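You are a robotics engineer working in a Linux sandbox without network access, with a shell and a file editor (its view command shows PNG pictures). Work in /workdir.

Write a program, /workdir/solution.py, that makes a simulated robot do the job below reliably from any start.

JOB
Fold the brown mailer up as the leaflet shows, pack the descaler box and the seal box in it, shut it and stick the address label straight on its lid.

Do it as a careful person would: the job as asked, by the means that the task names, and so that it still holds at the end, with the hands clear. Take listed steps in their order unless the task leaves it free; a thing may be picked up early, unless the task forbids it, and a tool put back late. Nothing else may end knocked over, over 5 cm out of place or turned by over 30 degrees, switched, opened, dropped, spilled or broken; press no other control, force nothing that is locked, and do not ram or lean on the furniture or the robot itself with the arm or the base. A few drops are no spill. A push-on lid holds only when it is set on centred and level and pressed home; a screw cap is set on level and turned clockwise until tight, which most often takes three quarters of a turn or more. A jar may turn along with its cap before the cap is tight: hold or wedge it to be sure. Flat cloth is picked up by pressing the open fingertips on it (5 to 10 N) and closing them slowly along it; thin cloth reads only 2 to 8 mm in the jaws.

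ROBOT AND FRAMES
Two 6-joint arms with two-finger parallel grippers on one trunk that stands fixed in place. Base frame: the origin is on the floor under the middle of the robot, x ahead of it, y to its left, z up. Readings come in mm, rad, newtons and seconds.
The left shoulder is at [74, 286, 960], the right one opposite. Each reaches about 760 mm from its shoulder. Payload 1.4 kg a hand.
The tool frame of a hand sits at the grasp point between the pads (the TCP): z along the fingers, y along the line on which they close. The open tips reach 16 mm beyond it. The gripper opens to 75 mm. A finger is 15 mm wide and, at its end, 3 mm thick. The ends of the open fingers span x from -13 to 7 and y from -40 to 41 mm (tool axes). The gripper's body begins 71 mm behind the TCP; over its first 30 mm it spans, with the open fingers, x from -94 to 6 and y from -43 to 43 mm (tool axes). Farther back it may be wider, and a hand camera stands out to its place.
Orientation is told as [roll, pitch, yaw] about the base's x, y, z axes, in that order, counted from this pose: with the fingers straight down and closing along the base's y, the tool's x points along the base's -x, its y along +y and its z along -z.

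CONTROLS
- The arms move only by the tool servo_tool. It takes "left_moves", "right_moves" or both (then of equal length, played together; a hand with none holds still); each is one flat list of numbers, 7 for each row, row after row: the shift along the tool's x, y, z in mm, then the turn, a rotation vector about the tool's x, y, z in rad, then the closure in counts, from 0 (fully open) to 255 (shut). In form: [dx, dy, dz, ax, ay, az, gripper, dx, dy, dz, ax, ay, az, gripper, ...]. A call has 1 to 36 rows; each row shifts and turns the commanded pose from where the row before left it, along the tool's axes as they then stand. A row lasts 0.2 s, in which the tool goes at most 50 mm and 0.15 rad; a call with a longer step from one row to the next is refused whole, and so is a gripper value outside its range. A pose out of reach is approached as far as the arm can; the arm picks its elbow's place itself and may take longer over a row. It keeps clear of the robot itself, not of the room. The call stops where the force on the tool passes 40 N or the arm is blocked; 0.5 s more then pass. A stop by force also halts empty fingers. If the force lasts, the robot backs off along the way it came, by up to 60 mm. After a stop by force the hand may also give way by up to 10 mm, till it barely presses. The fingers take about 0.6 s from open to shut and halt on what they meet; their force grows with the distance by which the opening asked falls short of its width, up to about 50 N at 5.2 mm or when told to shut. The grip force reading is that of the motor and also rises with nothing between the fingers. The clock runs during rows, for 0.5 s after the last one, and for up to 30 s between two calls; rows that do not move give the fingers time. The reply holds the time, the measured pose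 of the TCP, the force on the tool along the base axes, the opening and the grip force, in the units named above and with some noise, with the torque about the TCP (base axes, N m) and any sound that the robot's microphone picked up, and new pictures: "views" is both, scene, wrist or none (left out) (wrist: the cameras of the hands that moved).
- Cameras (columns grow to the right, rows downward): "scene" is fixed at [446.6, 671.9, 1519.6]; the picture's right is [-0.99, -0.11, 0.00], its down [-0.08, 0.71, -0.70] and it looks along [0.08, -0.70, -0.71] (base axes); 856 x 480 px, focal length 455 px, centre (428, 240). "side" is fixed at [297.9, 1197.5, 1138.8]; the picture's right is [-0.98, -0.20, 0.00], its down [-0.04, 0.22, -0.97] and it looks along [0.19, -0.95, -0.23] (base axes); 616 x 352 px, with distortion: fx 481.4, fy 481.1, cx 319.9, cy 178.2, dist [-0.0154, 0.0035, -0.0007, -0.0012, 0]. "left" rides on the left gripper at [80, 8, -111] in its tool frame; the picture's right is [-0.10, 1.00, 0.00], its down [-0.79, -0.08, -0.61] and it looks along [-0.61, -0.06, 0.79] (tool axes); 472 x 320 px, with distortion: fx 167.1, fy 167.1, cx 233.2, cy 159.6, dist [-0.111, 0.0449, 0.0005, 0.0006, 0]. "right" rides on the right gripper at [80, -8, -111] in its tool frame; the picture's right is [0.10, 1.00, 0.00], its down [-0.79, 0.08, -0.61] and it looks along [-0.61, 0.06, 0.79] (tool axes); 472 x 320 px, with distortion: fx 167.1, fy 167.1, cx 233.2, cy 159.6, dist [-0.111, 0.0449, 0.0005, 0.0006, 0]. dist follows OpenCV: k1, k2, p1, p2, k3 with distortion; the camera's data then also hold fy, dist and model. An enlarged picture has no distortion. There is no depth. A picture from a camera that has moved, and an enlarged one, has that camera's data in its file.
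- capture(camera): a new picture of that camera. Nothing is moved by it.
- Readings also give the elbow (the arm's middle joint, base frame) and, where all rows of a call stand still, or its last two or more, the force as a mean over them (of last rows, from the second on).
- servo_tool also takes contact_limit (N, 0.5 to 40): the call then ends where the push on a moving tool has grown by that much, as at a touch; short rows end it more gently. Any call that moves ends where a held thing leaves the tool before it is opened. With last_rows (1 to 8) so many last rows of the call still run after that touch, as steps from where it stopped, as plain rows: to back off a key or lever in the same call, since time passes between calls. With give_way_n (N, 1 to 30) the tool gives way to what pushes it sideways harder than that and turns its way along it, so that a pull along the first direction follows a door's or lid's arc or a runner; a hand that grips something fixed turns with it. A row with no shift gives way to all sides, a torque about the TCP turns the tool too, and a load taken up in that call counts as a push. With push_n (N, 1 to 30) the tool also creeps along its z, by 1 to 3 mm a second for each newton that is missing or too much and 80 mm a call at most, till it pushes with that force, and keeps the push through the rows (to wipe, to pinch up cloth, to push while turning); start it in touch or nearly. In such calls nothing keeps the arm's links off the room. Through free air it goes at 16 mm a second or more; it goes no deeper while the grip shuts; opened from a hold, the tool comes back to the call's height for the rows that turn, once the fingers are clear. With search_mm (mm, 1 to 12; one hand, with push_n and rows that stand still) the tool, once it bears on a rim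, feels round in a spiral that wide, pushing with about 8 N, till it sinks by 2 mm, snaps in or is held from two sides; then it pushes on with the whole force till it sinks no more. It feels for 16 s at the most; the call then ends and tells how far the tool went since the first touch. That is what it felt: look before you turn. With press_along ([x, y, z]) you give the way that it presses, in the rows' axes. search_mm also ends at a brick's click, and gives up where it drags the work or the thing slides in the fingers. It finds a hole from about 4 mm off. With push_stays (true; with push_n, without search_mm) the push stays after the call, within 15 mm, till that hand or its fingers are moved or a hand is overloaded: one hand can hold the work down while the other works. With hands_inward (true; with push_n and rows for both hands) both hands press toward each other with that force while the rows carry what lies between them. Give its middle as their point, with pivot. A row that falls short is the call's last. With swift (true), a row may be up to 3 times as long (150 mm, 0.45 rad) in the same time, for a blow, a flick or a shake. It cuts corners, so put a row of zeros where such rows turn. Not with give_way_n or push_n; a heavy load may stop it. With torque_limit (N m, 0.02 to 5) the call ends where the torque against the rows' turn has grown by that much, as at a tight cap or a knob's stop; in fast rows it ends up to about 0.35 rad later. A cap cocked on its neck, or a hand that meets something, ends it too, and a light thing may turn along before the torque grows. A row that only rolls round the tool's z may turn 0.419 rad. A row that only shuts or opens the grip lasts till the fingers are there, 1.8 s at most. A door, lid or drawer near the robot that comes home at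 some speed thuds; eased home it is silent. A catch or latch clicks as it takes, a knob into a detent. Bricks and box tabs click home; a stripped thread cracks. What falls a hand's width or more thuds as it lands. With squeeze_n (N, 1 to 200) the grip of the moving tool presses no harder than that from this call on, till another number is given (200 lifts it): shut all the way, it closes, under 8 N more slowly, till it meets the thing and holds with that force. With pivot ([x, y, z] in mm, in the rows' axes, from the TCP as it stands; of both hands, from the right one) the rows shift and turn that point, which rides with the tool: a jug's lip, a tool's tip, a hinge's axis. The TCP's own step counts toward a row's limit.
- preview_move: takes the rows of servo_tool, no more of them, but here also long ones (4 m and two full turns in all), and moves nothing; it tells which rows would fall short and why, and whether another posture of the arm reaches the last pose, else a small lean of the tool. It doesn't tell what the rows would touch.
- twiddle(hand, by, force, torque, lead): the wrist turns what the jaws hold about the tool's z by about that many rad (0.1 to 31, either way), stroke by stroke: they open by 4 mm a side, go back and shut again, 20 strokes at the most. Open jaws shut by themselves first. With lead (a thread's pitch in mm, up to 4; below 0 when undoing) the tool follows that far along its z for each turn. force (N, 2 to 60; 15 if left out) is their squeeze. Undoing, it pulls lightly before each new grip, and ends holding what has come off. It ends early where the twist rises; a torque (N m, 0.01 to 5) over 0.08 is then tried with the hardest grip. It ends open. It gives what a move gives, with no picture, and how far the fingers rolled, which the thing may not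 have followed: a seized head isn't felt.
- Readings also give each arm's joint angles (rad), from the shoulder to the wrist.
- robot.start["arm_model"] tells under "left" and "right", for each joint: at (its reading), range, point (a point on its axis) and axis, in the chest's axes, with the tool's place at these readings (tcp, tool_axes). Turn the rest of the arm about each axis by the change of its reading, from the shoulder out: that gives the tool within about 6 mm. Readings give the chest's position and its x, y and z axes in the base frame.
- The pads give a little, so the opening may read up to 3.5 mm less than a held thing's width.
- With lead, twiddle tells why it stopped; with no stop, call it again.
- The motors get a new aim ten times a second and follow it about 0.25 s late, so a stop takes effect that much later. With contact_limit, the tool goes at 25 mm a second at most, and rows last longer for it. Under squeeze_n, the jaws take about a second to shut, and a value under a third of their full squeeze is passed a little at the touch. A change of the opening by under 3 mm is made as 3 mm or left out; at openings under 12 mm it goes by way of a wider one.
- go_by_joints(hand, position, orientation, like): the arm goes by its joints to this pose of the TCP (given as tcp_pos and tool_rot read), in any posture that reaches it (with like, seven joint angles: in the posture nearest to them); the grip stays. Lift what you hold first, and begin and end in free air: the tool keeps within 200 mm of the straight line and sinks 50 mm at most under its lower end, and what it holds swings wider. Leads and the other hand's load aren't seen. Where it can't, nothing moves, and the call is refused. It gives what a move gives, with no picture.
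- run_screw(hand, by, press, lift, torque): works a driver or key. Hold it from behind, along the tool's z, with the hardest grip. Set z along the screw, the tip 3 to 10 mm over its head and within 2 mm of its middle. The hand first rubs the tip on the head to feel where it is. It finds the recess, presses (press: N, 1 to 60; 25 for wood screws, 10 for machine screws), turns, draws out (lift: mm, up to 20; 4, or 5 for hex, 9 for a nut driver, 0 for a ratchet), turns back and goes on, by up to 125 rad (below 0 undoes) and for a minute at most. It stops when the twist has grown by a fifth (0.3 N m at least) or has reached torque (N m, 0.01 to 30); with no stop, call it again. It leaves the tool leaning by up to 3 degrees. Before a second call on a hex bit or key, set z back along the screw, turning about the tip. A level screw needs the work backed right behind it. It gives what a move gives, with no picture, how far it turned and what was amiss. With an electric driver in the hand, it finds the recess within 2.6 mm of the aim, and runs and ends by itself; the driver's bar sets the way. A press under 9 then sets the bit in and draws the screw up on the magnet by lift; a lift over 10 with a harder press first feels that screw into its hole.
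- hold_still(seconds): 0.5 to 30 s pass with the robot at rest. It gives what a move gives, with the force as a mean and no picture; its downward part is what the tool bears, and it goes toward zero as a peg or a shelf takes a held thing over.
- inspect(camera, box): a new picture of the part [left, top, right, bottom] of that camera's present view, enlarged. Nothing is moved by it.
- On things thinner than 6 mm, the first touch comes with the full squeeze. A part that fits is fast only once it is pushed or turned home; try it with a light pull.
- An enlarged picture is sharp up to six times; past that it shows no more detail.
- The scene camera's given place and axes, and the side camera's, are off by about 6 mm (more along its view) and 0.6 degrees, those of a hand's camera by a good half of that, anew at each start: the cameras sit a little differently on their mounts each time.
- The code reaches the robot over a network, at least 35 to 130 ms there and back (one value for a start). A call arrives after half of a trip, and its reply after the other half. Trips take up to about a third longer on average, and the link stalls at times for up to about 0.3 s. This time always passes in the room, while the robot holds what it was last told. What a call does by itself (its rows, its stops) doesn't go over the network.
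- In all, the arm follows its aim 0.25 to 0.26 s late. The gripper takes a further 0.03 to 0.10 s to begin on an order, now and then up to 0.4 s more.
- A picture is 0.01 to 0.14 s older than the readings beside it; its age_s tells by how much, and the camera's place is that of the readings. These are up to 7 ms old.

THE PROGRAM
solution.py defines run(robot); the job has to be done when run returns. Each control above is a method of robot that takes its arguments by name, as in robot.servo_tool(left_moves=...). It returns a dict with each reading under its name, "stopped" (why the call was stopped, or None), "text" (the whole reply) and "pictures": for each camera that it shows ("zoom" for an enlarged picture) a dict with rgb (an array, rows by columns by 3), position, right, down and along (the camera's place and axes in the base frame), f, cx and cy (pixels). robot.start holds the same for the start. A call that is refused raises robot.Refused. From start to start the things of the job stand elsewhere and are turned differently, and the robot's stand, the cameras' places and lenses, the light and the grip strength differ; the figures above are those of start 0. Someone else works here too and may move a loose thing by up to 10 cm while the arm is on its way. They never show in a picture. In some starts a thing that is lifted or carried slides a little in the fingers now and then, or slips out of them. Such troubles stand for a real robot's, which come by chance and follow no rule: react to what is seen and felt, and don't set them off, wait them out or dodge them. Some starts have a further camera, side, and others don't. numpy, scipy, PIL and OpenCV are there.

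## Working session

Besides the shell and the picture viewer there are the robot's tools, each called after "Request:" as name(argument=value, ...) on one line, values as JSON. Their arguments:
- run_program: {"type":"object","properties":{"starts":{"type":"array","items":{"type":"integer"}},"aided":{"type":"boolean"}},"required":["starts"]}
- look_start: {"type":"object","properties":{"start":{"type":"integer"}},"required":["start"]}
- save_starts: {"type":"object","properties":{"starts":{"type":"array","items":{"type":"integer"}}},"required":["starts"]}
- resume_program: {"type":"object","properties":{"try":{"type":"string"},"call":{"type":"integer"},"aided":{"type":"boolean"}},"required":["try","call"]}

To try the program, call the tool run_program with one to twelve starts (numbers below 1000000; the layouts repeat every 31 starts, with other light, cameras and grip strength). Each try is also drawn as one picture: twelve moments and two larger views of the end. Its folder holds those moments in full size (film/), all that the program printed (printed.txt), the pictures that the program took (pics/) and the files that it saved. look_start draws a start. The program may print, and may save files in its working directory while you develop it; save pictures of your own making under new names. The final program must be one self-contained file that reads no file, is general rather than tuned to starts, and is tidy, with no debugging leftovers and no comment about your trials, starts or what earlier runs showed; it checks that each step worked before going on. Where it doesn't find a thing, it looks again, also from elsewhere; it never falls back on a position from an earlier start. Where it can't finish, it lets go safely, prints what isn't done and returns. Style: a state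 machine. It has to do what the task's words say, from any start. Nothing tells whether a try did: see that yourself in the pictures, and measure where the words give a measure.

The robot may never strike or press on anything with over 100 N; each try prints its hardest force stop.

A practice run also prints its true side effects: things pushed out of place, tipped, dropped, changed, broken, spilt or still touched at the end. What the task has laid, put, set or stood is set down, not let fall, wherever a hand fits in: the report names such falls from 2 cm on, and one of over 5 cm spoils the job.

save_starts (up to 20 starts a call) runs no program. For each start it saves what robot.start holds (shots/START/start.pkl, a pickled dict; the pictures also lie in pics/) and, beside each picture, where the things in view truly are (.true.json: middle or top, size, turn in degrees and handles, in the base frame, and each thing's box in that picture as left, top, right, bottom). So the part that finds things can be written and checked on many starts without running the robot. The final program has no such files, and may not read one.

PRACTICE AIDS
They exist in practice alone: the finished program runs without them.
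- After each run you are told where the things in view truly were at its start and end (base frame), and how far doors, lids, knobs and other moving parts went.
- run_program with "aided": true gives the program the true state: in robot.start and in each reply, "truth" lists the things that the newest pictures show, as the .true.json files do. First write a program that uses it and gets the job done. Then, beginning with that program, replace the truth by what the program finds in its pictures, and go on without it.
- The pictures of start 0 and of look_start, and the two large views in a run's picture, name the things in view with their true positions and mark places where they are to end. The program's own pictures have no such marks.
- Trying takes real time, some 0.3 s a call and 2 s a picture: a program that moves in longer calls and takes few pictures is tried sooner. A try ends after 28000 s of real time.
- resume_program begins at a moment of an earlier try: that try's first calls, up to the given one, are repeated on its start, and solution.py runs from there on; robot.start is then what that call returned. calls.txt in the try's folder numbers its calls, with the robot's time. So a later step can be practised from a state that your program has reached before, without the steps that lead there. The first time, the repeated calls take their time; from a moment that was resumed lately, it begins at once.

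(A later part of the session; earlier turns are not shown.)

```bash
cd /workdir && sed -n 300,600p src/folding.py
```

```text
        self.show("ready", side)
        for angles in np.array_split(np.linspace(start, most, 14), 5):
            self.follow()
            hands.move(speed=70, **{side: [pushing(angle) for angle in angles]})
            hands[side].correct(gain=0.5)
            self.show(f"ear {angles[-1]:.0f}", side)
        hands.settle(side, within=1.5, tries=2)
        self.show("most", side)
        hands.move(speed=80, **{side: [pushing(angle, 2) for angle in (most - 15, 105, 85)]})
        self.lift_off(side, -70 * hands[side].goal.axes[:, 2])
        self.mailer.angles[ear] = 0.54 * most

    def raise_side(self, side, target=None):
        """Scoops up a side's inner wall, grips it, and draws the outer wall up by it while the mailer slides to the target."""
        hands, holder, s = self.hands, OTHER[side], SIGN[side]
        self.follow()
        down, place, skew, inner = hands[holder].goal, self.mailer.place, 0.65 * V, f"{side} inner"

        def folded(outer, rolled):
            return self.mailer.folded({f"{side} outer": outer, f"{side} rim": rolled / 2, inner: rolled / 2})

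        outward, axes = s * place.axes[:, 0], folded(8, 54).gripping(inner, (0, 0), skew).axes

        def on_edge(angle, gap, off=0.0):
            along, up = polar(angle)
            force = min(1.6, angle / 15) * (along * Z - up * outward) - 1.5 * along * (along * outward + up * Z)
            return Goal(place(s * (164 + (66 + off) * along), -8, 14 - 4 * up + 66 * up), axes, gap,
                        vec(0, np.sign(axes[:, 1] @ outward) * gap / 2, 6), 0 * Z if off else force)

        self.swing(side, on_edge(0, 60, 14).shifted(60 * Z))
        rolled = self.mailer.angles[f"{holder} outer"] > 45
        lifted = place.raised(8, vec(-s * (HALF_WIDTH if rolled else SIDE_EDGE), 0, 0), about(V, -(2.2 if rolled else 1.5) * s))
        hands.move(speed=80, **{side: on_edge(0, 60, 14), holder: down.carried(place, lifted, force=Z)})
        hands.settle(side, within=2)
        self.show("beside", side, holder)
        hands.move(speed=40, **{side: on_edge(0, 60, -5)})
        hands[side].correct([Z], gain=0.5)
        hands.move(speed=40, **{side: [on_edge(4, 60, -5), on_edge(14, 60)]})
        self.show("on edge", side, holder)
        hands.move(speed=60, **{side: on_edge(30, 60), holder: down})
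        for angle, gap in ((30, 60), (45, 50), (60, 40), (68, 30)):
            hands.track(side, [on_edge(angle, gap)])
            self.show(f"scooped {angle}", side, holder)

        def pulling(outer, rolled, gap=0.0, force=0.0):
            state = folded(outer, rolled)
            return state.gripping(inner, (214 * s, -8), skew, gap).but(force=force * state.poses()[f"{side} outer"][0][:, 2])

        self.follow()
        hands.track(side, [pulling(5, 57, 26)])
        hands.settle(side, within=2)
        self.show("round", side)
        self.close_on(side, pulling(5, 57))
        self.show("gripped", side)
        hands[side].trim = np.zeros(6)
        hands.move(speed=60, **{side: [pulling(20, 48, force=1.5), pulling(35, 38, force=2)]})
        self.show("pulled", side, holder)
        if target:
            self.carry(target, helped=True)
            self.show("carried", side, holder)
        for outer, rolled in ((55, 25), (75, 12), (88, 2), (96, -4)):
            self.follow()
            hands.move(speed=60, **{side: pulling(outer, rolled, force=1.5 + outer / 60)})
            turn = folded(outer, rolled).poses()[f"{side} outer"][0]
            hands[side].correct([turn[:, 0], turn[:, 1]], gain=0.6)
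            self.show(f"outer {outer}", side, holder)
        hands[side].trim = np.zeros(6)
        hands.move(speed=80, **{side: [pulling(75, 12, force=1), pulling(55, 25)]})
        hands[side].holding = False
        hands.move(dwell=2, **{side: pulling(55, 25, 40)})
        hands.move(**{side: pulling(55, 25, 40).shifted(50 * Z)})
        self.mailer = folded(45, 20)
        self.look({f"{side} outer": 20, f"{side} rim": 10, "back": 5})

    def stand_back_wall(self, side):
        """Turns the back wall quite upright by its folded ear, which would else hold the side's rim up."""
        hands, place = self.hands, self.mailer.place
        grip = Goal(place(SIGN[side] * 99, 35, 45), place.axes @ leaning(0, 43, -V), 36)
        self.swing(side, grip.shifted(60 * Z))
        hands.move(**{side: grip.shifted(30 * Z)})
        hands.settle(side, within=2)
        hands.move(speed=80, **{side: grip})
        hands.settle(side, within=2, tries=2)
        self.close_on(side, grip, -np.inf, 30)
        self.show("ear", side)
        drawn = grip.turned(place(0, HALF_DEPTH, 0), about(place.axes[:, 0], np.clip(96 - self.mailer.angles["back"], 7, 17)))
        hands.move(speed=40, dwell=2, **{side: drawn.shifted(-3 * SIGN[side] * place.axes[:, 0], gap=0, force=place.axes @ vec(0, -1.5, -1.5))})
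        self.show("stood", side)
        self.let_go(side, 30, 70 * Z)
        self.mailer.angles["back"] = 90

    def straddling(self, side, inner, outer, force=(0, 0)):
        """The goal with the fingers across a side wall; each tip, and the force, is given outward and upward."""
        s, place = SIGN[side], self.mailer.place
        span = np.subtract(outer, inner)
        along, lean = (np.interp(inner[1], (8, 60), values) for values in ((11, 4), (36, 33)))
        axes = place.axes @ about(V, s * np.degrees(np.arctan2(-span[1], span[0]))) @ leaning(0, lean, -V)
        gap = np.linalg.norm(span)
        at = TIP - Y * gap / 2 * np.sign(axes[:, 1] @ place.axes[:, 0] * s)
        return Goal(place(s * inner[0], along, inner[1]), axes, gap, at, place.axes @ vec(s * force[0], 0, force[1]))

    def roll_side(self, side):
        """One finger holds the outer wall up while the other rolls the inner wall over and down, and then draws it home."""
        hands, outward = self.hands, SIGN[side] * self.mailer.place.axes[:, 0]
        self.clicks_before.setdefault(side, hands.heard.count("click"))
        if self.mailer.angles[f"{side} rim"] + self.mailer.angles[f"{side} inner"] < 60:
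            if self.mailer.angles["back"] < 88 or side == "right":
                self.stand_back_wall(side)
            start, path = self.straddling(side, (205, 80), (232, 67)), ROLL
        else:
            start, path = self.straddling(side, (150, 96), (185, 34)), ROLL_ANEW
        self.swing(side, start.shifted(60 * Z))
        hands.move(**{side: start})
        hands.settle(side, within=2)
        for inner, outer, force in path:
            hands.track(side, [self.straddling(side, inner, outer, force)], pressed=[outward] if outer[0] < 100 else ())
            self.show(f"roll {inner}", side)
        self.mailer.angles.update({f"{side} outer": 60, f"{side} rim": 55, f"{side} inner": 65})
        hands.settle(side, pressed=[outward], within=1.5, tries=2)
        self.show("low", side)
        for inner in (65, 74, 82):
            hands.move(speed=40, dwell=1, options={"squeeze_n": 30}, **{side: self.straddling(side, (inner, 8), (99, 8 + (99 - inner) / 20), (-1, -1))})
            self.show(f"close {inner}", side)
        self.seat_tabs(side)
        self.mailer.angles.update({f"{side} {part}": 90 for part in ("outer", "rim", "inner", "front ear", "back ear")})
        self.look({"lid": 5, f"{side} outer": 20})
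        if self.mailer.angles[f"{side} outer"] < 75:
            raise Trouble(f"the {side} wall has sprung open")
        self.mailer.angles[f"{side} outer"] = 90

    def seat_tabs(self, side):
        """A pinch at the wall's foot brings the tabs over their slots; they sink when the fingers only guide it and the palm presses the rim."""
        hands, arm, s, place = self.hands, self.hands[side], SIGN[side], self.mailer.place
        pinch = self.straddling(side, (94, 8), (95, 8)).but(gap=0)
        hands.move(speed=60, dwell=4, options={"squeeze_n": 35}, **{side: pinch})
        self.mailer.place = place = place.moved(*(place.local(arm.point())[0] - s * 95.3) * place.axes[:2, 0], 0)
        self.note_hold(*self.held[:2])
        self.show(f"pinched {place.local(arm.point()).round()}", side, OTHER[side])
        arm.trim = np.zeros(6)
        hands.move(dwell=2, **{side: pinch.but(point=arm.point(pinch.at), gap=16)})
        palm = Goal(place(s * 95.3, -40, WALL + 5), place.axes @ leaning(0, 46, -V), 16, PALM)
        hands.move(speed=60, **{side: palm})
        for gap in (9.2, 9.0, 9.5, 8.6, 9.2, 8.0, 9.8):
            hands.move(dwell=6, **{side: palm.but(gap=gap)})
            self.show(f"shut {gap} g{arm.gap}", side)
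            for goal in (palm.but(force=-8 * Z, gap=gap), palm.but(force=-14 * Z, gap=gap), palm.but(force=-14 * Z)):
                if hands.heard.count("click") < self.clicks_before[side] + 2:
                    hands.move(speed=80, dwell=3, **{side: goal})
                    self.show(f"palm {goal.force[2]} g{arm.gap} {hands.heard.count('click')}", side)
            if hands.heard.count("click") >= self.clicks_before[side] + 2:
                self.lift_off(side, 6 * Z)
                return self.let_go(side, 30, 60 * Z)
            hands.move(speed=100, **{side: palm})
        raise Trouble(f"the {side} tabs did not click")

    def crease(self, side, holding, states, rest):
        """Takes a free panel between the fingers, bends it through the states, and lets it go where it rests."""
        hands, grip = self.hands, holding(self.mailer, 0.0).but(gap=40, force=(0, 0, 0))
        self.swing(side, grip.shifted(-75 * grip.axes[:, 2]))
        hands.move(**{side: grip.shifted(-40 * grip.axes[:, 2])})
        hands.settle(side, within=2)
        hands.move(speed=80, **{side: grip})
        hands.settle(side, within=2, tries=2)
        self.close_on(side, grip)
        self.show("gripped", side)
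        for share, state in enumerate(states, 1):
            hands.track(side, [holding(self.mailer.folded(state), share / len(states))])
            self.show(f"bend {list(state.values())}", side, OTHER[side])
        hands[side].trim = np.zeros(6)
        half = {name: (rest[name] + states[-1][name]) / 2 for name in rest}
        hands.move(speed=80, **{side: [holding(self.mailer.folded(state), share).but(force=(0, 0, 0)) for state, share in ((half, 0.8), (rest, 0.6))]})
        self.mailer.angles.update(rest)
        self.let_go(side, 34, -70 * hands[side].goal.axes[:, 2])

    def fold_wing(self, side):
        wing = f"{side} wing"
        self.look({"lid": 8, wing: 5})
        if self.mailer.angles[wing] < 38:
            self.crease_wing(side)
        self.pinch_wing(side)
        self.look({"lid": 8, wing: 20})

    def crease_wing(self, side):
        s, wing = SIGN[side], f"{side} wing"

        def holding(state, share):
            return state.gripping(wing, (s * 131, 207), -0.7 * V, flat_side=-V)

        self.follow()
        self.crease(side, holding, [{wing: angle} for angle in (30, 60, 88, 110)], {wing: 55})

    def pinch_wing(self, side, most=168.0):
        """One finger sweeps a creased wing over while the other goes behind the lid; closing folds it nearly flat."""
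        hands, s, wing, radius = self.hands, SIGN[side], f"{side} wing", 42
        start = self.mailer.angles[wing]

        def pinching(angle, off=0.0):
            lid = self.mailer.poses()["lid"][0]
            gap = radius * polar(max(angle, 90))[1] + np.interp(angle, (105, 145, most), (16, 3, 0))
            goal = self.pushing(wing, (s * (WING_HINGE + radius), 207), lid @ tool_axes(-s * U - 0.58 * V, s * U), angle, gap, off, lid[:, 2])
            return goal.but(force=np.interp(angle, (start, 110, 125, most), (0, 1.2, 1.2, 0.4)) * np.linalg.norm(goal.force) * -s * lid[:, 0])

        self.follow()
        ready = pinching(start, 14)
        self.swing(side, ready.shifted(-70 * ready.axes[:, 2]))
        hands.move(**{side: ready.shifted(-30 * ready.axes[:, 2])})
        hands.settle(side, within=2)
        hands.move(speed=80, **{side: [ready, pinching(start)]})
        for angle in (start + 14, start + 28, 98, 112, 126, 140, 154):
            self.follow()
            hands.track(side, [pinching(angle)])
            self.show(f"sweep {angle:.0f}", side, OTHER[side])
        self.follow()
        hands.move(dwell=3, **{side: pinching(most)})
        self.show(f"pinched {hands[side].gap}", side, OTHER[side])
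        hands[side].trim = np.zeros(6)
        clear = pinching(most).held_at(np.zeros(3)).shifted(26 * self.mailer.poses()["lid"][0][:, 2], gap=OPEN, force=(0, 0, 0))
        hands.move(speed=80, **{side: [pinching(145), pinching(125), clear]})
        hands.move(**{side: clear.shifted(-110 * clear.axes[:, 2])})
        self.mailer.angles[wing] = 0.54 * most

    def lean_lid(self):
        """The underside of the fingers bears on the lid's top edge and draws it forward, so that the wings enter."""
        hands, place = self.hands, self.mailer.place

        def bearing(angle, off=0.0):
            state, axes = self.mailer.folded({"lid": angle}), place.axes @ leaning(0, max(48, angle), -V)
            lid = state.poses()["lid"][0]
            return Goal(state.point("lid", 0, FLAP_HINGE + 1.5, 0) - off * axes[:, 0], axes, 40, vec(7, 0, -2),
                        0 * Z if off else 1.3 * lid[:, 2] - 2.5 * lid[:, 1])

        start = self.mailer.angles["lid"]
        self.swing("left", bearing(start, 50))
        hands.move(left=bearing(start, 12))
        hands.settle("left", within=2)
        for angles in np.array_split(np.linspace(start, 56, 12), 4):
            hands.move(speed=60, left=[bearing(angle) for angle in angles])
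            self.show(f"lean {angles[-1]:.0f}", "left")
        hands.move(speed=80, left=[bearing(45).but(force=(0, 0, 0)), bearing(30, 5), bearing(25, 50)])
        self.mailer.angles["lid"] = 30
        self.park("left")
        self.look({"lid": 15, "flap": 15})

    def tuck_lid(self):
        """With the right hand behind the box, one left finger folds the flap in while the other leads the lid down."""
        hands, place = self.hands, self.mailer.place
        stops = [touching(place(70, HALF_DEPTH + 13 + lean / 5, 0), place.axes @ leaning(steep, lean, -V), -Z)
                 for lean in (0, 4, 8, 12, 16) for steep in (-42, -35, -49)]
        stop = max(stops, key=lambda stop: min(8, self.room("right", [stop, stop.shifted(70 * unit(Z - stop.axes[:, 2]))], self.fixtures)))
        self.pin("right", stop.point, stop.axes, force=9, way=70 * unit(Z - stop.axes[:, 2]))
        self.show("backstop", "right")

        def straddling(lid, flap, lean, slack=0.0, back=0.0, down=0.0, off=0.0):
            state, axes = self.mailer.folded({"lid": lid, "flap": flap}), place.axes @ about(U, lean) @ leaning(18, 0, -U)
            backward = np.sign(axes[:, 1] @ place.axes[:, 1])
            spot, inward = state.point("flap", 34, FLAP_HINGE + 45, -off), state.poses()["lid"][0][:, 2]
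            gap = min(OPEN, slack + backward * (state.point("lid", 0, FLAP_HINGE, 0) - spot) @ inward / (axes[:, 1] @ inward))
            return Goal(spot, axes, gap, TIP + vec(7, -backward * gap / 2, 0), place.axes @ vec(0, back, -down))

        def pressing(lid, lean, gap, force):
            state, axes = self.mailer.folded({"lid": lid}), place.axes @ about(U, lean) @ leaning(18, 0, -U)
            return Goal(state.point("lid", 34, FLAP_HINGE - 42, 0), axes, gap, TIP + vec(7, gap / 2 * np.sign(axes[:, 1] @ place.axes[:, 1]), 0), -force * Z)

        lid, flap = self.mailer.angles["lid"], self.mailer.angles["flap"]
        ready = straddling(lid, flap, 8, OPEN, off=8)
        self.swing("left", ready.shifted(40 * Z))
        hands.move(left=ready)
        hands.settle("left", within=2)
        for state in ((lid + 9, flap + 10, 4, OPEN, 0.3, 0.7), (42, 78, 0, 20, 1.3, 1.6), (46, 92, 3, 10, 2.2, 2), (48, 106, 10, 5, 2.8, 2), (50, 118, 18, 3, 3, 1.8),
                      (58, 118, 26, 2, 2.4, 1.8), (66, 116, 33, 2, 2, 1.8)):
            hands.track("left", [straddling(*state)], speed=40)
            self.show(f"tuck {state[0]:.0f} {state[1]:.0f}", "left", "right")
        for state in ((69, 15, 52, 2), (72, 10, OPEN, 2), (82, 10, OPEN, 2.5), (90, 10, OPEN, 3), (90, 10, OPEN, 6), (90, 10, OPEN, 10)):
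            hands.move(speed=40, dwell=1, left=pressing(*state))
            self.show(f"pressed {state}", "left")
        self.lift_off("left", 110 * Z)
        self.lift_off("right")
        self.mailer.angles.update(lid=90, flap=90)
        self.park("left", "right")
        self.look({"lid": 25}, 12)
        if self.mailer.angles["lid"] < 82:
            self.mailer.angles["flap"] = 60
            self.look({"lid": 15, "flap": 25})

    def crease_flap(self, side):
        def holding(state, share):
            goal = state.gripping("flap", (0, 288), -SIGN[side] * np.tan(np.radians(62 - 10 * share)) * U)
            return goal.but(force=-2 * state.poses()["lid"][0][:, 2])

        self.look({"lid": 8, "flap": 5})
        states = [{"lid": lid, "flap": flap} for lid, flap in ((-18, 35), (-32, 70), (-40, 96), (-44, 116))]
        self.crease(side, holding, states, {"lid": -15, "flap": 55})
        self.look({"lid": 10, "flap": 20})
```

```bash
cd /workdir && cat src/packing.py
```

```text
from folding import *

# ---------------------------------------------------------------- the cartons and the label
# The label's own axes: y from the end that juts out of its feeder to the other end.

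DESCALER = Block("descaler box", (90, 50, 20), Camera.blue)
SEALS = Block("seal box", (75, 46, 18), Camera.yellow)
LABEL = Block("address label", (60, 90, 0), Camera.white)
BOARD_TOP, FEEDER_TOP = TABLE + 12, TABLE + 87
FEEDER_OUTLINE = ((56, -19), (56, 93), (-56, 93), (-56, -19))
SEARCH_SPOTS = ((480, -220), (580, -330), (600, -130), (350, -330), (350, -130), (430, 40))
PACKING_LEAN, PACKING_SQUEEZE = 38, 12
TIP_CORNER = vec(7, 0, 16)


class Packing(Folding):
    def __init__(self, robot):
        super().__init__(robot)
        self.seen, self.taken_at, self.in_hand, self.label_plan = {}, {}, None, None

    def over_floor(self, point):
        return (abs(self.mailer.place.local(point)[:2]) < (HALF_WIDTH, HALF_DEPTH)).all()

    def top_of(self, thing, point):
        """How high the label lies, or the top of a carton that stands at a point: in the mailer, on the board or on the table."""
        if thing.name == LABEL.name:
            return FEEDER_TOP
        on_board = self.fixtures[1].gaps(np.array([[*point[:2], TABLE, 0]]))[0] < 5
        return thing.size[2] + (TABLE + CARD if self.over_floor(point) else BOARD_TOP if on_board else TABLE)

    def measure(self, thing, stand):
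        """Measures a thing near where it is thought to be, if need be from a second side; gives it and the camera, or None."""
        camera = None
        for _ in range(2):
            view = self.lookout("right", thing.place.origin, 250, camera and camera.position)
            camera, (x, y, height) = view.camera, thing.place.origin
            score, found = thing.search(view, vec(x, y) + vec(-1, 1)[:, None] * 110, height, stand)
            ray = found.place.origin - camera.position
            x, y, height = camera.position + ray * (self.top_of(thing, found.place.origin) - camera.position[2]) / ray[2]
            found, share, _ = fit_thing([view], thing.at(Frame(x, y, found.place.yaw, height)), {}, 10)
            self.note(f"   close {score:.2f} {share:.2f}", found, view)
            if score > 0.55 and score + share > 1.2:
                return found, camera

    def find(self, thing, stand=None):
        """Looks for a carton or the label where it was last seen, and then from one place after another."""
        found = thing.name in self.seen and self.measure(self.seen[thing.name], stand)
        for spot in SEARCH_SPOTS:
            if found:
                break
            height = FEEDER_TOP if stand else BOARD_TOP + thing.size[2]
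            score, guess = thing.search(self.lookout("right", vec(*spot, height), 370), spot + vec(-1, 1)[:, None] * (280, 230), height, stand)
            self.note(f"{thing.name} from {spot}: {score:.2f} {guess.place.origin.round()} {guess.place.yaw:.0f}")
            found = score > 0.45 and self.measure(guess, stand)
        if not found:
            raise Trouble(f"the {thing.name} was not found")
        self.seen[thing.name] = found[0]
        return found

    def find_label(self):
        """Finds the label, tells its ends apart by the barcode, and notes where the feeder and the board under it stand."""
        label, camera = self.find(LABEL, FEEDER_OUTLINE)
        barcode = np.mgrid[-18:19:2, -33:-18:2, :1].reshape(3, -1).T
        place = min((label.place, label.place.moved(0, 0, 180)), key=lambda place: sample(camera.image.min(2), camera.project(place(barcode))).mean())
        self.seen[LABEL.name] = label.at(place)
        self.fixtures = [Block("feeder", (120, 118, 75), place=place.within(0, 38)),
                         Block("board", (160, 340, 12), place=place.within(0, -68, BOARD_TOP - FEEDER_TOP))]

    def as_block(self):
        return Block("mailer", (200, 126, WALL + CARD), place=self.mailer.place.within(0, 0, WALL + CARD))

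    def grasping(self, carton, way, gap, rise=0.0):
        """The goal with the fingers astride a carton; the way tells toward which end they lean, and how far they roll."""
        end, lean, roll = way
        place = carton.place.within(0, 0, -carton.size[2], end)
        return Goal(place(2, 0, 2 + rise), place.axes @ about(X, roll) @ leaning(lean, 0, -X), gap, TIP_CORNER)

    def best_grasp(self, carton, blocks):
        """The room that the best way of taking a carton leaves, and that way."""
        def merit(way):
            room = self.room("right", [self.grasping(carton, way, carton.size[1] + 20, rise) for rise in (0, 25, 55, 110)], blocks)
            return min(room, 12) - abs(way[1] - PACKING_LEAN) / 4 - abs(way[2]) / 5, way

        return max(merit((end, lean, roll)) for end in (0, 180) for lean in (32, 38, 44) for roll in (0, -6, 6, -11, 11))

    def shove(self, carton, blocks):
        """Two fingertips on a carton's top turn and slide it to where it can be taken."""
        hands, place = self.hands, carton.place
        shifts = [vec(0, 0, 0)] + [size * vec(*polar(bearing), 0) for size in (20, 40) for bearing in range(0, 360, 45)]
        moves = sorted(((shift, turn) for shift in shifts for turn in range(-90, 91, 15)), key=lambda move: np.linalg.norm(move[0]) + abs(move[1]) / 1.5)
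        for shift, turn in moves[1:]:
            places = [place.moved(*shift[:2] * t, turn * t) for t in np.linspace(0, 1, 5)]
            rims = np.vstack([np.c_[line, np.zeros(len(line))] for there in places for line in carton.at(there).lines(5)[:4]])
            if min(block.gaps(rims).min() for block in blocks) < 5 or self.best_grasp(carton.at(places[-1]), blocks)[0] < 6:
                continue
            ways = [[Goal(there.origin, there.axes @ about(Z, across) @ leaning(lean, 0, -X), gap, TIP + vec(7 * np.sign(lean), 0, 0)) for there in places]
                    for across, gap in ((0, 26), (90, 48), (180, 26), (270, 48)) for lean in (-15, 0, 15, 30, 45)]
            room, path = max(((self.room("right", path + [path[0].shifted(90 * Z), path[-1].shifted(90 * Z)], blocks), path) for path in ways), key=lambda pair: pair[0])
            if room > 4:
                self.note(f"shove {shift.round()} {turn} room {room:.0f}")
                self.swing("right", path[0].shifted(90 * Z))
                hands.move(speed=100, right=path[0].shifted(8 * Z))
                hands.settle("right", within=2)
                hands.move(speed=50, right=[goal.but(force=-4 * Z) for goal in path])
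                hands.settle("right", pressed=[Z], within=3)
                self.lift_off("right", 90 * Z)
                self.seen[carton.name] = carton.at(places[-1])
                return
        raise Trouble(f"the {carton.name} lies out of reach")

    def pick(self, carton, way):
        """Takes a carton, after a last look, and lifts it."""
        hands, gap = self.hands, carton.size[1] + 20
        self.swing("right", self.grasping(carton, way, gap, 110))
        hands.move(right=self.grasping(carton, way, gap, 45))
        hands.settle("right", within=2)
        view = self.eyes.hand_view("right")
        seen, share, _ = fit_thing([view], carton, {}, 4)
        self.note(f"   before {share:.2f}", seen, view)
        if share < 0.4 or np.linalg.norm(seen.place.origin - carton.place.origin) > 12:
            raise Trouble(f"the {carton.name} is no longer where it was seen")
        goal = self.grasping(seen, way, gap)
        hands.move(speed=100, right=goal.shifted(22 * Z))
        hands.settle("right", within=1.5)
        hands.move(speed=60, right=goal)
        hands.settle("right", within=1.5, tries=2)
        self.show("astride", "right")
        self.close_on("right", goal, carton.size[1] - 6, PACKING_SQUEEZE)
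        self.show("closed", "right")
        grip = Goal(*hands["right"].pose(), 0, np.zeros(3))
        ends = seen.place(np.outer((-1, 0, 1), X) * (seen.size[0] / 2 - 18) - 4 * Z)
        hands["right"].load = np.c_[(ends - grip.position) @ grip.axes, np.full(3, 24)]
        self.taken_at["right"], self.in_hand = goal, (carton, way)
        hands.move(speed=100, right=goal.shifted(110 * Z, gap=0))

    def put(self, across):
        """Sets the carton that is in hand down on the mailer's floor, near the back wall."""
        hands, (carton, (_, lean, _)) = self.hands, self.in_hand

        def setting_down():
            there = carton.at(self.mailer.place.within(across, 4, CARD + carton.size[2], 90))
            return there, self.grasping(there, (0, lean, 0), 0), self.mailer.place.axes[:, 1]

        there, goal, back = setting_down()
        self.swing("right", goal.shifted(110 * Z - 60 * back))
        self.look({"lid": 5})
        there, goal, back = setting_down()
        hands.move(speed=100, right=[goal.shifted(85 * Z - 25 * back), goal.shifted(74 * Z - 4 * back)])
        hands.settle("right", within=1.5)
        self.show("over", "right")
        hands.move(speed=60, right=goal.shifted(28 * Z))
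        hands.settle("right", within=1.5, tries=2)
        hands.move(speed=40, dwell=1, right=goal.but(force=-3 * Z))
        self.show("down", "right")
        if hands["right"].point(TIP_CORNER)[2] - goal.point[2] > 10:
            raise Trouble(f"the {carton.name} did not come down on the mailer's floor")
        hands["right"].unload()
        self.seen[carton.name], goal = there, goal.but(gap=carton.size[1] + 7)
        hands.move(dwell=2, right=goal)
        hands.move(speed=100, right=[goal.shifted(30 * Z), goal.shifted(75 * Z - 25 * back), goal.shifted(110 * Z - 70 * back)])

    def pack(self, carton, across):
        """Does what is next to get a carton into the mailer; tells whether it was seen to lie there."""
        if not self.hands["right"].loaded:
            carton, _ = self.find(carton)
            if self.over_floor(carton.place.origin):
                return True
            blocks = self.fixtures + [self.as_block()] + [other for other in self.seen.values() if other is not carton]
            room, way = self.best_grasp(carton, blocks)
            self.note(f"grasp {room:.0f} {way}")
            if room < 0:
                self.shove(carton, blocks)
                return False
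            self.pick(carton, way)
        self.put(across)
        return False

    def put_back(self):
        """What a hand still carries is set down where it was taken."""
        for side, goal in self.taken_at.items():
            if self.hands[side].loaded:
                self.swing(side, goal.shifted(110 * Z, gap=0))
                self.hands.move(speed=60, dwell=1, **{side: goal.but(gap=0)})
                self.hands[side].unload()
                self.let_go(side, goal.gap)
                self.park(side)

    def holding_label(self, place, way, gap=0.0, along=-28.0, rise=0.0):
        """The goal with the label's free end between the pads. The way tells how far that end is bent up and twisted,
        how far askew the fingers point, and where their flat side faces."""
        bend, twist, askew, flat = way
        forward, aside = polar(askew)
        axes = about(Y, np.sign(askew) * twist) @ about(X, -bend) @ tool_axes(vec(aside, forward, 0), flat * vec(-forward, aside, 0))
        return Goal(place(-8 * aside, along, rise), place.axes @ axes, gap, TIP + 7 * np.sign(flat * askew) * X)

    def peeling(self, place, way):
        """The goals by which the open fingers come to the label, and those by which they then peel it off."""
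        grip = self.holding_label(place, way, 30 + way[1] / 2)
        back = -30 * grip.axes[:, 2]
        return ([grip.shifted(1.3 * back + 80 * Z), grip.shifted(1.3 * back), grip],
                [self.holding_label(place, way, 0, along, rise) for along, rise in ((-26, 12), (-20, 28), (-8, 50), (2, 80), (2, 110))])

    def laying(self, place, way):
        """The goals by which the label's far end is laid on the lid, and those by which the fingers then leave it."""
        rise = 0.45 * way[0] + 0.2 * way[1]
        goals = [self.holding_label(place, way, 0, along, rise + more) for along, more in ((-8, 75), (-8, 38), (-15, 12), (-19, 0))]
        opened = goals[-1].shifted(4 * Z, gap=12 + way[1] / 4)
        away = -45 * opened.axes[:, 2]
        return goals, [opened, opened.shifted(away), opened.shifted(away + 50 * Z)]

    def label_spot(self, turn):
        return self.mailer.place.within(12, 1, WALL + CARD / 2, turn)

    def plan_label(self, label):
        """Which hand takes the label in which way, and in which way and turn it lays it."""
        box, plans = [self.as_block()], []
        for side in SIGN:
            for askew, flat in ((askew, flat) for askew in range(-90, 91, 10) for flat in (-1, 1) if flat * askew >= -30):
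                twists = (0, 12, 24, 36) if abs(askew) > 30 else (0,)
                taken = max((min(12, self.room(side, sum(self.peeling(label.place, way), []), self.fixtures)) - abs(way[0] - 20) / 8 - way[1] / 6, way)
                            for way in ((bend, twist, askew, flat) for bend in (5, 20, 35, 50) for twist in twists))
                if taken[0] > -20:
                    laid = max((min(12, self.room(side, sum(self.laying(self.label_spot(turn), way), []), box + self.fixtures)) - abs(way[0] - 30) / 8 - way[1] / 6, way, turn)
                               for way in ((bend, twist, askew, flat) for bend in (22, 30, 40, 50) for twist in twists) for turn in (0, 180))
                    plans.append((min(taken[0], laid[0]) + (taken[0] + laid[0]) / 10 - abs(askew) / 60, side, taken[1], *laid[1:]))
        if not plans or max(plans)[0] < -12:
            raise Trouble("no hand can both take the label and lay it on the lid")
        self.note(f"plan {max(plans)}")
        return max(plans)[1:]

    def label_is_on_feeder(self):
        """Whether the scene camera still shows white in the label's place on the dark feeder."""
        place = self.seen[LABEL.name].place
        view = self.eyes.scene_view(place.origin, 90)
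        pixels = view.camera.project(place(np.mgrid[-20:21:4, -5:36:4, :1].reshape(3, -1).T))
        pixels = pixels[view.camera.shows(pixels) & (sample(view.hidden, pixels) == 0)]
        white = np.percentile(self.eyes.scene.image.min(2), 99.5)
        self.note(f"feeder {len(pixels)} {sample(view.camera.image.min(2), pixels).sum() / max(1, len(pixels)):.0f} of {white:.0f}")
        return len(pixels) > 20 and sample(view.camera.image.min(2), pixels).mean() > 0.65 * white

    def peel(self):
        """Pinches the label's free end, lifts it off its feeder and brings it over the lid."""
        hands, label = self.hands, self.seen[LABEL.name]
        side, way, *laid = self.plan_label(label)
        self.label_plan = side, *laid
        coming, leaving = self.peeling(label.place, way)
        self.swing(side, coming[0])
        hands.move(speed=100, **{side: coming[1]})
        hands.settle(side, within=1.5)
        hands.move(speed=50, **{side: coming[2]})
        hands.settle(side, within=1.2)
        self.show("astride", side)
        self.snap(centre=label.place.origin, half=70)
        self.close_on(side, coming[2], -np.inf, 30)
        self.snap(centre=label.place.origin, half=70)
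        hands.move(speed=50, **{side: leaving})
        self.snap(centre=label.place.origin + 100 * Z, half=70)
        straight = self.holding_label(label.place, (0, 0, *way[2:]))
        hands[side].load = np.c_[(label.place(np.outer((-15, 5, 20), Y)) - straight.position) @ straight.axes, np.full(3, 32)]
        self.taken_at[side] = coming[2]
        self.swing(side, self.laying(self.label_spot(laid[1]), laid[0])[0][0])

    def stick(self):
        """The label's far end is laid on the lid and pinned by the other hand; the fingers then slide off its glue."""
        side, way, turn = self.label_plan
        self.look({"lid": 3})
        hands, other, spot = self.hands, OTHER[side], self.label_spot(turn)
        coming, leaving = self.laying(spot, way)
        self.swing(side, coming[0])
        hands.move(speed=80, **{side: coming[1]})
        hands.settle(side, within=1.5)
        self.snap(centre=spot.origin, half=80)
        hands.track(side, coming[2:], speed=30)
        self.show("laid", side)
        self.snap(centre=spot.origin, half=80)
        hands[side].unload()
        things = np.vstack([hands[side].spheres(hands[side].joints_for(goal), goal.gap) for goal in leaving[:2]])

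        def merit(lean, axes):
            goal = touching(spot(0, 33, 0), axes, -Z)
            return min(25, self.room(other, [goal, goal.shifted(90 * unit(Z - axes[:, 2]))], self.fixtures, things)) - lean / 10, axes

        _, axes = max((merit(lean, about(Z, bearing) @ leaning(lean, 0, vec(*polar(facing), 0)))
                       for lean in (0, 15, 30, 45) for bearing in range(0, 360, 30) for facing in (0, 90, 180, 270)), key=lambda pair: pair[0])
        self.pin(other, spot(0, 33, 0), axes, force=6)
        self.show("pinned", side, other)
        self.snap(centre=spot.origin, half=80)
        hands.move(dwell=3, **{side: leaving[0]})
        hands.move(speed=30, **{side: leaving[1]})
        self.snap(centre=spot.origin, half=80)
        self.lift_off(other)
        self.park(other)
        hands.move(**{side: leaving[2]})
        self.park(side)

    def label_on_lid(self):
        """Where the label lies on the lid, or None."""
        spot, camera = self.label_spot(self.label_plan[2]), None
        for _ in range(2):
            view = self.lookout("left", spot.origin, 230, camera and camera.position)
            score, label = LABEL.search(view, spot.origin[:2] + vec(-1, 1)[:, None] * 60, spot.origin[2])
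            (label, share, _), camera = fit_thing([view], label, {}, 6), view.camera
            self.note(f"   on lid {score:.2f} {share:.2f} askew {wrap(label.place.yaw - spot.yaw, 180):.1f}", label, view)
            if score > 0.5 and share > 0.4:
                return Frame(*label.place.origin[:2], spot.yaw + wrap(label.place.yaw - spot.yaw, 180), spot.origin[2])

    def dab(self, place):
        """Presses the label on with both fingertips, from its pinned end to the other and from its middle outward."""
        hands, axes = self.hands, place.axes @ leaning(0, 0, Y * np.sign(-place.axes[0, 1]))
        self.swing("left", Goal(place(0, 38, 70), axes, 8))
        for gap in (8, 30, 50):
            dabs = [Goal(place(0, along, 0), axes, gap) for along in np.linspace(38, -38, 7)]
            hands.move(left=dabs[0].shifted(14 * Z))
            hands.settle("left", within=1.5)
            for goal in dabs:
                pressed, clear = goal.but(force=-8 * Z), goal.shifted(12 * Z)
                hands.move(speed=60, left=[clear, goal.shifted(3 * Z), pressed, pressed, pressed, goal, clear, clear])
            self.show(f"dabbed {gap}", "left")
        self.lift_off("left", 70 * Z)
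```

```bash
cd /workdir && cat src/job.py src/dev.py
```

```text
from packing import *

# ---------------------------------------------------------------- the state machine

MOST_VISITS, MOST_TROUBLES = 10, 4
MOST_ASKEW = 6.0


class Job(Packing):
    """Each state looks at how things stand, does its step if that is still to do, and names the state that follows.
    After trouble the hands let go, the mailer is looked over, and the same state is entered anew."""

    def work(self, state):
        troubled, visits, troubles = False, Counter(), Counter()
        while state and visits[state] < MOST_VISITS and troubles[state] < MOST_TROUBLES:
            visits[state] += 1
            try:
                if troubled:
                    self.recover()
                self.mark(state.__name__)
                state, troubled = state(), False
            except (Trouble, ValueError, self.hands.robot.Refused) as trouble:
                print(f"Trouble in {state.__name__.replace('_', ' ')}: {trouble}")
                self.note_trouble()
                troubles[state] += 1
                troubled = True
        if state:
            print(f"Not done: {state.__name__.replace('_', ' ')}, and the steps after it")
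        self.leave()

    def recover(self):
        self.clear_hands()
        if not self.at_work:
            self.find_blank()
        if self.calibrated:
            self.look(drift=30, least=0)
            self.lookout("left", self.mailer.place(0, 0, 30), 340)
            self.look(dict.fromkeys(self.at_work, 40), 20, least=0)
            self.look(dict.fromkeys(self.at_work, 12), least=0.25)

    def leave(self):
        for step in (self.clear_hands, self.put_back):
            try:
                step()
            except (Trouble, self.hands.robot.Refused) as trouble:
                print(f"Not done: taking the hands clear ({trouble})")

    def fetching(self):
        self.find_blank()
        if self.lies_at(TURNING_SPOT, 30):
            return self.calibrating
        self.slide_blank(TURNING_SPOT)
        return self.fetching

    def calibrating(self):
        if not self.lies_at(TURNING_SPOT, 45):
            return self.fetching
        self.calibrate()
        return self.placing

    def placing(self):
        self.at_work, yaw = (), self.mailer.place.yaw
        if abs(yaw - WALL_SPOT.yaw) < 9:
            if self.lies_at(WALL_SPOT, 35):
                return self.raising_back
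            self.park("right")
            self.slide_blank(WALL_SPOT)
        elif not self.lies_at(TURNING_SPOT, 60):
            self.park("right")
            self.slide_blank(TURNING_SPOT)
        elif yaw < -60:
            self.turn_blank(-48, vec(-205, 57, 0), -V)
        else:
            s = np.sign(WALL_SPOT.yaw - yaw)
            self.turn_blank(WALL_SPOT.yaw, vec(s * 83, 265, 0), -s * U)
        self.look(drift=20)
        return self.placing

    def raising_back(self):
        self.at_work, angles = ("back", "lid", "flap"), self.mailer.angles
        if angles["back"] > 80:
            return self.raising_front
        if not self.lies_at(WALL_SPOT, 45):
            self.slide_blank(WALL_SPOT)
            self.look(drift=20)
        self.raise_back_wall()
        return self.raising_back

    def raising_front(self):
        self.at_work = "front", "back", "lid"
        if self.mailer.angles["front"] > 62:
            self.park("right")
            return self.folding_right_ears
        if self.mailer.angles["front"] < 33:
            self.wedge_front_wall()
            self.lift_front_wall()
        if self.mailer.angles["front"] < 33:
            raise Trouble("the front wall was not lifted")
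        self.overfold_front_wall()
        return self.raising_front

    def folding_right_ears(self):
        self.at_work = "front", "back", "right back ear", "right front ear"
        self.hold_front(-62, 0.43)
        self.carry(Frame(385, 285, -86))
        self.fold_ears("right")
        return self.raising_right_side

    def raising_right_side(self):
        self.at_work = "right outer", "right rim", "right inner"
        if self.mailer.angles["right outer"] > 32:
            return self.rolling_right_side
        self.hold_front(-62, 0.43)
        self.carry(Frame(400, 335, -86))
        if not self.ears_are_in("right"):
            return self.folding_right_ears
        self.raise_side("right", ROLLING_SPOT)
        return self.raising_right_side

    def rolling_right_side(self):
        self.hold_front(-62, 0.43)
        self.carry(ROLLING_SPOT)
        self.roll_side("right")
        return self.folding_left_ears

    def folding_left_ears(self):
        self.at_work = "lid", "left back ear", "left front ear"
        self.hold_side("right")
        self.carry(LEFT_SIDE_SPOT)
        self.fold_ears("left")
        return self.raising_left_side

    def raising_left_side(self):
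        self.at_work = "left outer", "left rim", "left inner"
        if self.mailer.angles["left outer"] > 32:
            return self.rolling_left_side
        self.hold_side("right")
        self.carry(LEFT_SIDE_SPOT)
        if not self.ears_are_in("left"):
            return self.folding_left_ears
        self.raise_side("left")
        return self.raising_left_side

    def rolling_left_side(self):
        self.hold_side("right")
        self.carry(LEFT_SIDE_SPOT)
        self.roll_side("left")
        return self.placing_for_packing

    def placing_for_packing(self):
        self.at_work = ("lid",)
        self.hold_side("left")
        self.park("right")
        self.carry(Frame(430, 172, -55), 2)
        self.clear_hands()
        self.look({"lid": 8})
        return self.surveying

    def surveying(self):
        self.find_label()
        self.find(SEALS)
        return self.packing_descaler

    def packing_descaler(self):
        return self.packing_seals if self.pack(DESCALER, -31) else self.packing_descaler

    def packing_seals(self):
        return self.placing_for_wings if self.pack(SEALS, 33) else self.packing_seals

    def placing_for_wings(self):
        self.park("right")
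        self.look({"lid": 8})
        self.hold_side("left")
        self.carry(Frame(415, 225, -56), 2)
        return self.folding_left_wing

    def folding_left_wing(self):
        self.at_work = "lid", "left wing"
        if self.mailer.angles["left wing"] > 72:
            return self.folding_right_wing
        self.hold_side("right")
        self.carry(self.mailer.place, 10)
        self.fold_wing("left")
        return self.folding_left_wing

    def folding_right_wing(self):
        self.at_work = "lid", "right wing"
        if self.mailer.angles["right wing"] > 72:
            return self.folding_flap
        self.hold_front(-48, 1.15)
        self.park("right")
        self.carry(Frame(402, 165, -88))
        self.fold_wing("right")
        return self.folding_right_wing

    def folding_flap(self):
        self.at_work = "lid", "flap"
        if self.mailer.angles["flap"] > 40:
            return self.placing_for_lid
        self.hold_front(-48, 1.15)
        self.carry(Frame(380, 156, -90), within=6)
        self.crease_flap("right")
        return self.folding_flap

    def placing_for_lid(self):
        self.park("right")
        self.hold_front(-48, 1.15)
        self.carry(Frame(380, 202, -84), 2)
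        self.release()
        self.look({"lid": 10, "flap": 15})
        return self.shutting

    def shutting(self):
        if self.mailer.angles["lid"] > 82:
            return self.peeling_label
        if self.mailer.angles["lid"] < 20:
            self.lean_lid()
        else:
            self.tuck_lid()
        return self.shutting

    def peeling_label(self):
        self.at_work = ("lid",)
        self.find_label()
        self.park("left", "right")
        self.peel()
        return self.sticking_label

    def sticking_label(self):
        side = self.label_plan[0]
        if self.label_is_on_feeder():
            self.hands[side].unload()
            return self.peeling_label
        if self.hands[side].loaded:
            self.stick()
        return self.pressing_label

    def pressing_label(self):
        place = self.label_on_lid()
        if place is None:
            return self.peeling_label
        self.dab(place)
        return self.checking

    def checking(self):
        place = self.label_on_lid()
        self.park("left", "right")
        self.look({"lid": 15})
        if self.mailer.angles["lid"] < 80:
            print("Not done: the lid has come open again")
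        if place is None or abs(wrap(place.yaw - self.mailer.place.yaw, 180)) > MOST_ASKEW:
            print("Not done: the label does not lie straight on the lid")


def run(robot):
    job = Job(robot)
    job.work(job.fetching)
"""experiment helpers: a spying robot, checkpoints for resume, dry runs"""
import pickle,glob,os,sys,traceback,json
from job import *
np.set_printoptions(precision=1,suppress=True,linewidth=200)
SHORT={'front wall':'F','back wall':'B','right front ear':'rfe','left front ear':'lfe','right back ear':'rbe','left back ear':'lbe','right outer wall':'RO','left outer wall':'LO','right wall top':'RT','left wall top':'LT','right inner wall':'RI','left inner wall':'LI','lid':'LID','tuck flap':'TF','right lid wing':'rw','left lid wing':'lw'}
KNOWN={'stopped','text','time_s','pictures','truth','chest position','chest axes'}
class Spy:
    def __init__(s,robot): s.robot=robot;s.start=dict(robot.start);s.start['pictures']={'scene':pickle.load(open('/workdir/shots/0/start.pkl','rb'))['pictures']['scene'],**robot.start.get('pictures',{})};s.n=0;s.truth=robot.start.get('truth');s.Refused=robot.Refused;s.last=robot.start;s.log=[];s.known={}
    def __getattr__(s,name):
        def call(**k):
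            r=getattr(s.robot,name)(**k);s.n+=1
            if r.get('truth'): s.truth=r['truth'];s.known.update(s.things())
            if 'left_tcp_pos' in r:
                s.last=r;extra={k:v for k,v in r.items() if k not in KNOWN and not k.startswith(('left_','right_')) and 'joints allow' not in k and k!='stops so far'}
                if extra: print('   #%d extra'%s.n,extra)
            s.log.append((s.n,name,s.angles(),r.get('time_s')))
            return r
        return call
    def things(s):
        t=s.truth;t=t['things'] if isinstance(t,dict) else t
        return {x['name']:x for x in t or []}
    def angles(s):
        now=s.things();th={**s.known,**now};m=th.get('brown mailer',{})
        return '%s y%d%s '%(','.join(str(int(v)) for v in m.get('centre',[])),m.get('yaw',0),' t%d'%m['tilt'] if m.get('tilt') else '')+' '.join('%s%s%d'%(SHORT.get(n[13:],n[13:]),'=' if n in now else '?',t['now']) for n,t in sorted(th.items()) if 'now' in t and abs(t['now'])>=1)
class Stop(Exception): pass
class Dev(Job):
    dry=False
    def __init__(s,robot):
        s.spy=Spy(robot);Job.__init__(s,s.spy);s.spy.wrenches=[];take=s.hands.take
        def spying(reply):
            s.spy.wrenches+=[(s.spy.n-1,h,a.aim.copy(),a.joints.copy(),a.wrench) for h,a in s.hands.arms.items() if hasattr(a,'wrench')];return take(reply)
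        s.hands.take=spying
    def show(s,tag,*sides):
        o='#%d %s'%(s.spy.n,tag);f=lambda v:','.join('%.0f'%x for x in v)
        for h in sides:
            a=s.hands[h];M=s.mailer.place.axes if s.mailer else np.eye(3);o+=' |%s e%s F%s'%(h[0],f(-a.miss()[:3]@M),f(a.push()@M))+' o%.0f'%np.linalg.norm(arm_points(h,a.aim)[0]-arm_points(h,a.joints)[0])+(' g%.1f'%a.gap if abs(a.gap-a.goal.gap)>1.5 else '')
        print(o,'|',s.spy.angles())
    def tell(s,tag=''):
        m=s.mailer;print('   seen',tag,m.place.origin[:2],'%.1f'%m.place.yaw,' '.join('%s=%.0f'%(''.join(w[0] for w in n.split()) if ' ' in n else n,a) for n,a in m.angles.items() if abs(a)>=1))
    def look(s,*a,**k):
        if not s.dry: Job.look(s,*a,**k)
    def note_look(s,views,mailer,share,sure):
        m=mailer;print('#%d   seen q%.2f'%(s.spy.n,share),m.place.origin[:2],'%.1f'%m.place.yaw,' '.join('%s=%.0f~%.0f'%(''.join(w[0] for w in n.split()) if ' ' in n else n,m.angles[n],v) for n,v in sure.items()),'|',s.spy.angles());s.overlay(views,'v',mailer)
    def note_trouble(s):
        msg='#%d TROUBLE %s %s'%(s.spy.n,sys.exc_info()[1],[l.strip().split(', line ')[-1] for l in traceback.format_exc().split('\n') if 'File' in l][1:-1]);print(msg);s.troubles_seen=getattr(s,'troubles_seen',[])+['#%d %s: %s'%(s.spy.n,getattr(s,'reached',''),str(sys.exc_info()[1])[:90])]
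        s.show('trouble','left','right')
        if s.mailer: s.snap()
        if len(s.troubles_seen)>=getattr(s,'most',99): raise Stop()
    def note(s,text,thing=None,view=None):
        if thing is not None:
            t={**s.spy.known,**s.spy.things()}.get(thing.name);text+=' %s %.1f'%(thing.place.origin,thing.place.yaw)
            if t: text+=' true %s %s'%(t['centre'],t['yaw'])
        print('#%d %s'%(s.spy.n,text))
        if view is not None and not s.dry: s.overlay([view],'t',thing)
    def checkpoint(s,name):
        if s.dry: return
        st={k:v for k,v in vars(s).items() if k not in('spy','hands','eyes')}
        pickle.dump((s.spy.n,st,s.hands.arms,{k:v for k,v in vars(s.eyes).items() if k not in('hands','robot')}),open('cp_%s.pkl'%name,'wb'));print('checkpoint',name,'call',s.spy.n)
    def mark(s,name):
        s.marks=getattr(s,'marks',Counter());s.marks[name]+=1;s.show('MARK '+name+' t%.0f'%s.spy.last.get('time_s',0));s.reached=name;s.checkpoint(name+(str(s.marks[name]) if s.marks[name]>1 else ''))
        if name==getattr(s,'until',None): raise Stop()
    def restore(s,run,name):
        s.spy.n,st,s.hands.arms,ey=pickle.load(open(glob.glob('/workdir/runs/%s*/cp_%s.pkl'%(run,name))[0],'rb'));st.pop('dry',0);[st.pop(k,0) for k in('touching','most','until','troubles_seen')];vars(s).update(st);vars(s.eyes).update(ey)
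        if s.dry: return s.spy.robot.set(s.hands.arms)
        for h,a in s.hands.arms.items():
            a.read(s.spy.start)
            if np.linalg.norm(a.push()+a.wrench[:3])>7: g=a.goal;print('DESYNC',h,a.push(),a.wrench[:3]);a.resync();a.holding or s.hands.move(**{h:g})
    def snap(s,cam='scene',centre=None,half=220):
        if s.dry: return
        if cam in SIGN: return s.eyes.picture(cam)
        c=s.eyes.scene if cam=='scene' else s.cams.get(cam) or Camera(pickle.load(open('/workdir/shots/0/start.pkl','rb'))['pictures']['side'])
        P=s.mailer.place(0,0,50) if centre is None else centre;x,y=c.project(P);h=half/((P-c.position)@c.axes[:,2])*c.focal[0];H,W=c.image.shape[:2]
        s.spy.inspect(camera=cam,box=[int(max(0,x-h*1.3)),int(max(0,y-h)),int(min(W,x+h*1.3)),int(min(H,y+h))])
    def overlay(s,views,name,thing=None):
        for i,v in enumerate(views):
            im=np.ascontiguousarray(np.uint8(v.camera.image[...,::-1]));k=2 if im.shape[1]<500 else 1;im=cv2.resize(im,None,fx=k,fy=k)
            for p in v.camera.project((thing or s.mailer).edges()[0][::2]): cv2.circle(im,tuple(int(x) for x in np.clip((p+.5)*k,-9,5000)),0,(0,0,255),-1)
            cv2.imwrite('ov_%04d_%s%d.png'%(s.spy.n,name,i),im)
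def experiment(f,quiet=False):
    def run(robot):
        d=Dev(robot);d.dry=getattr(robot,'dry',False) is True
        d.cams={k:Camera(v) for k,v in robot.start.get('pictures',{}).items() if k in('scene','side')}
        out=sys.stdout
        if quiet and not d.dry: sys.stdout=open('log.txt','w')
        try: f(d)
        except Stop: pass
        except Trouble as e:
            msg='TROUBLE %s %s'%(e,[l.strip().split(', line ')[-1] for l in traceback.format_exc().split('\n') if 'File' in l][1:-1]);print(msg)
            if sys.stdout is not out: print(msg,file=out)
            d.show('trouble','left','right');d.snap()
        finally:
            sys.stdout.flush();sys.stdout=out
            if quiet: print('reached',getattr(d,'reached',None),*getattr(d,'troubles_seen',[]),sep='\n')
            if not d.dry: pickle.dump(d.spy.log,open('log.pkl','wb'));pickle.dump(d.spy.wrenches,open('wrench.pkl','wb'))
    return run
def quietly(f): return experiment(f,True)
```

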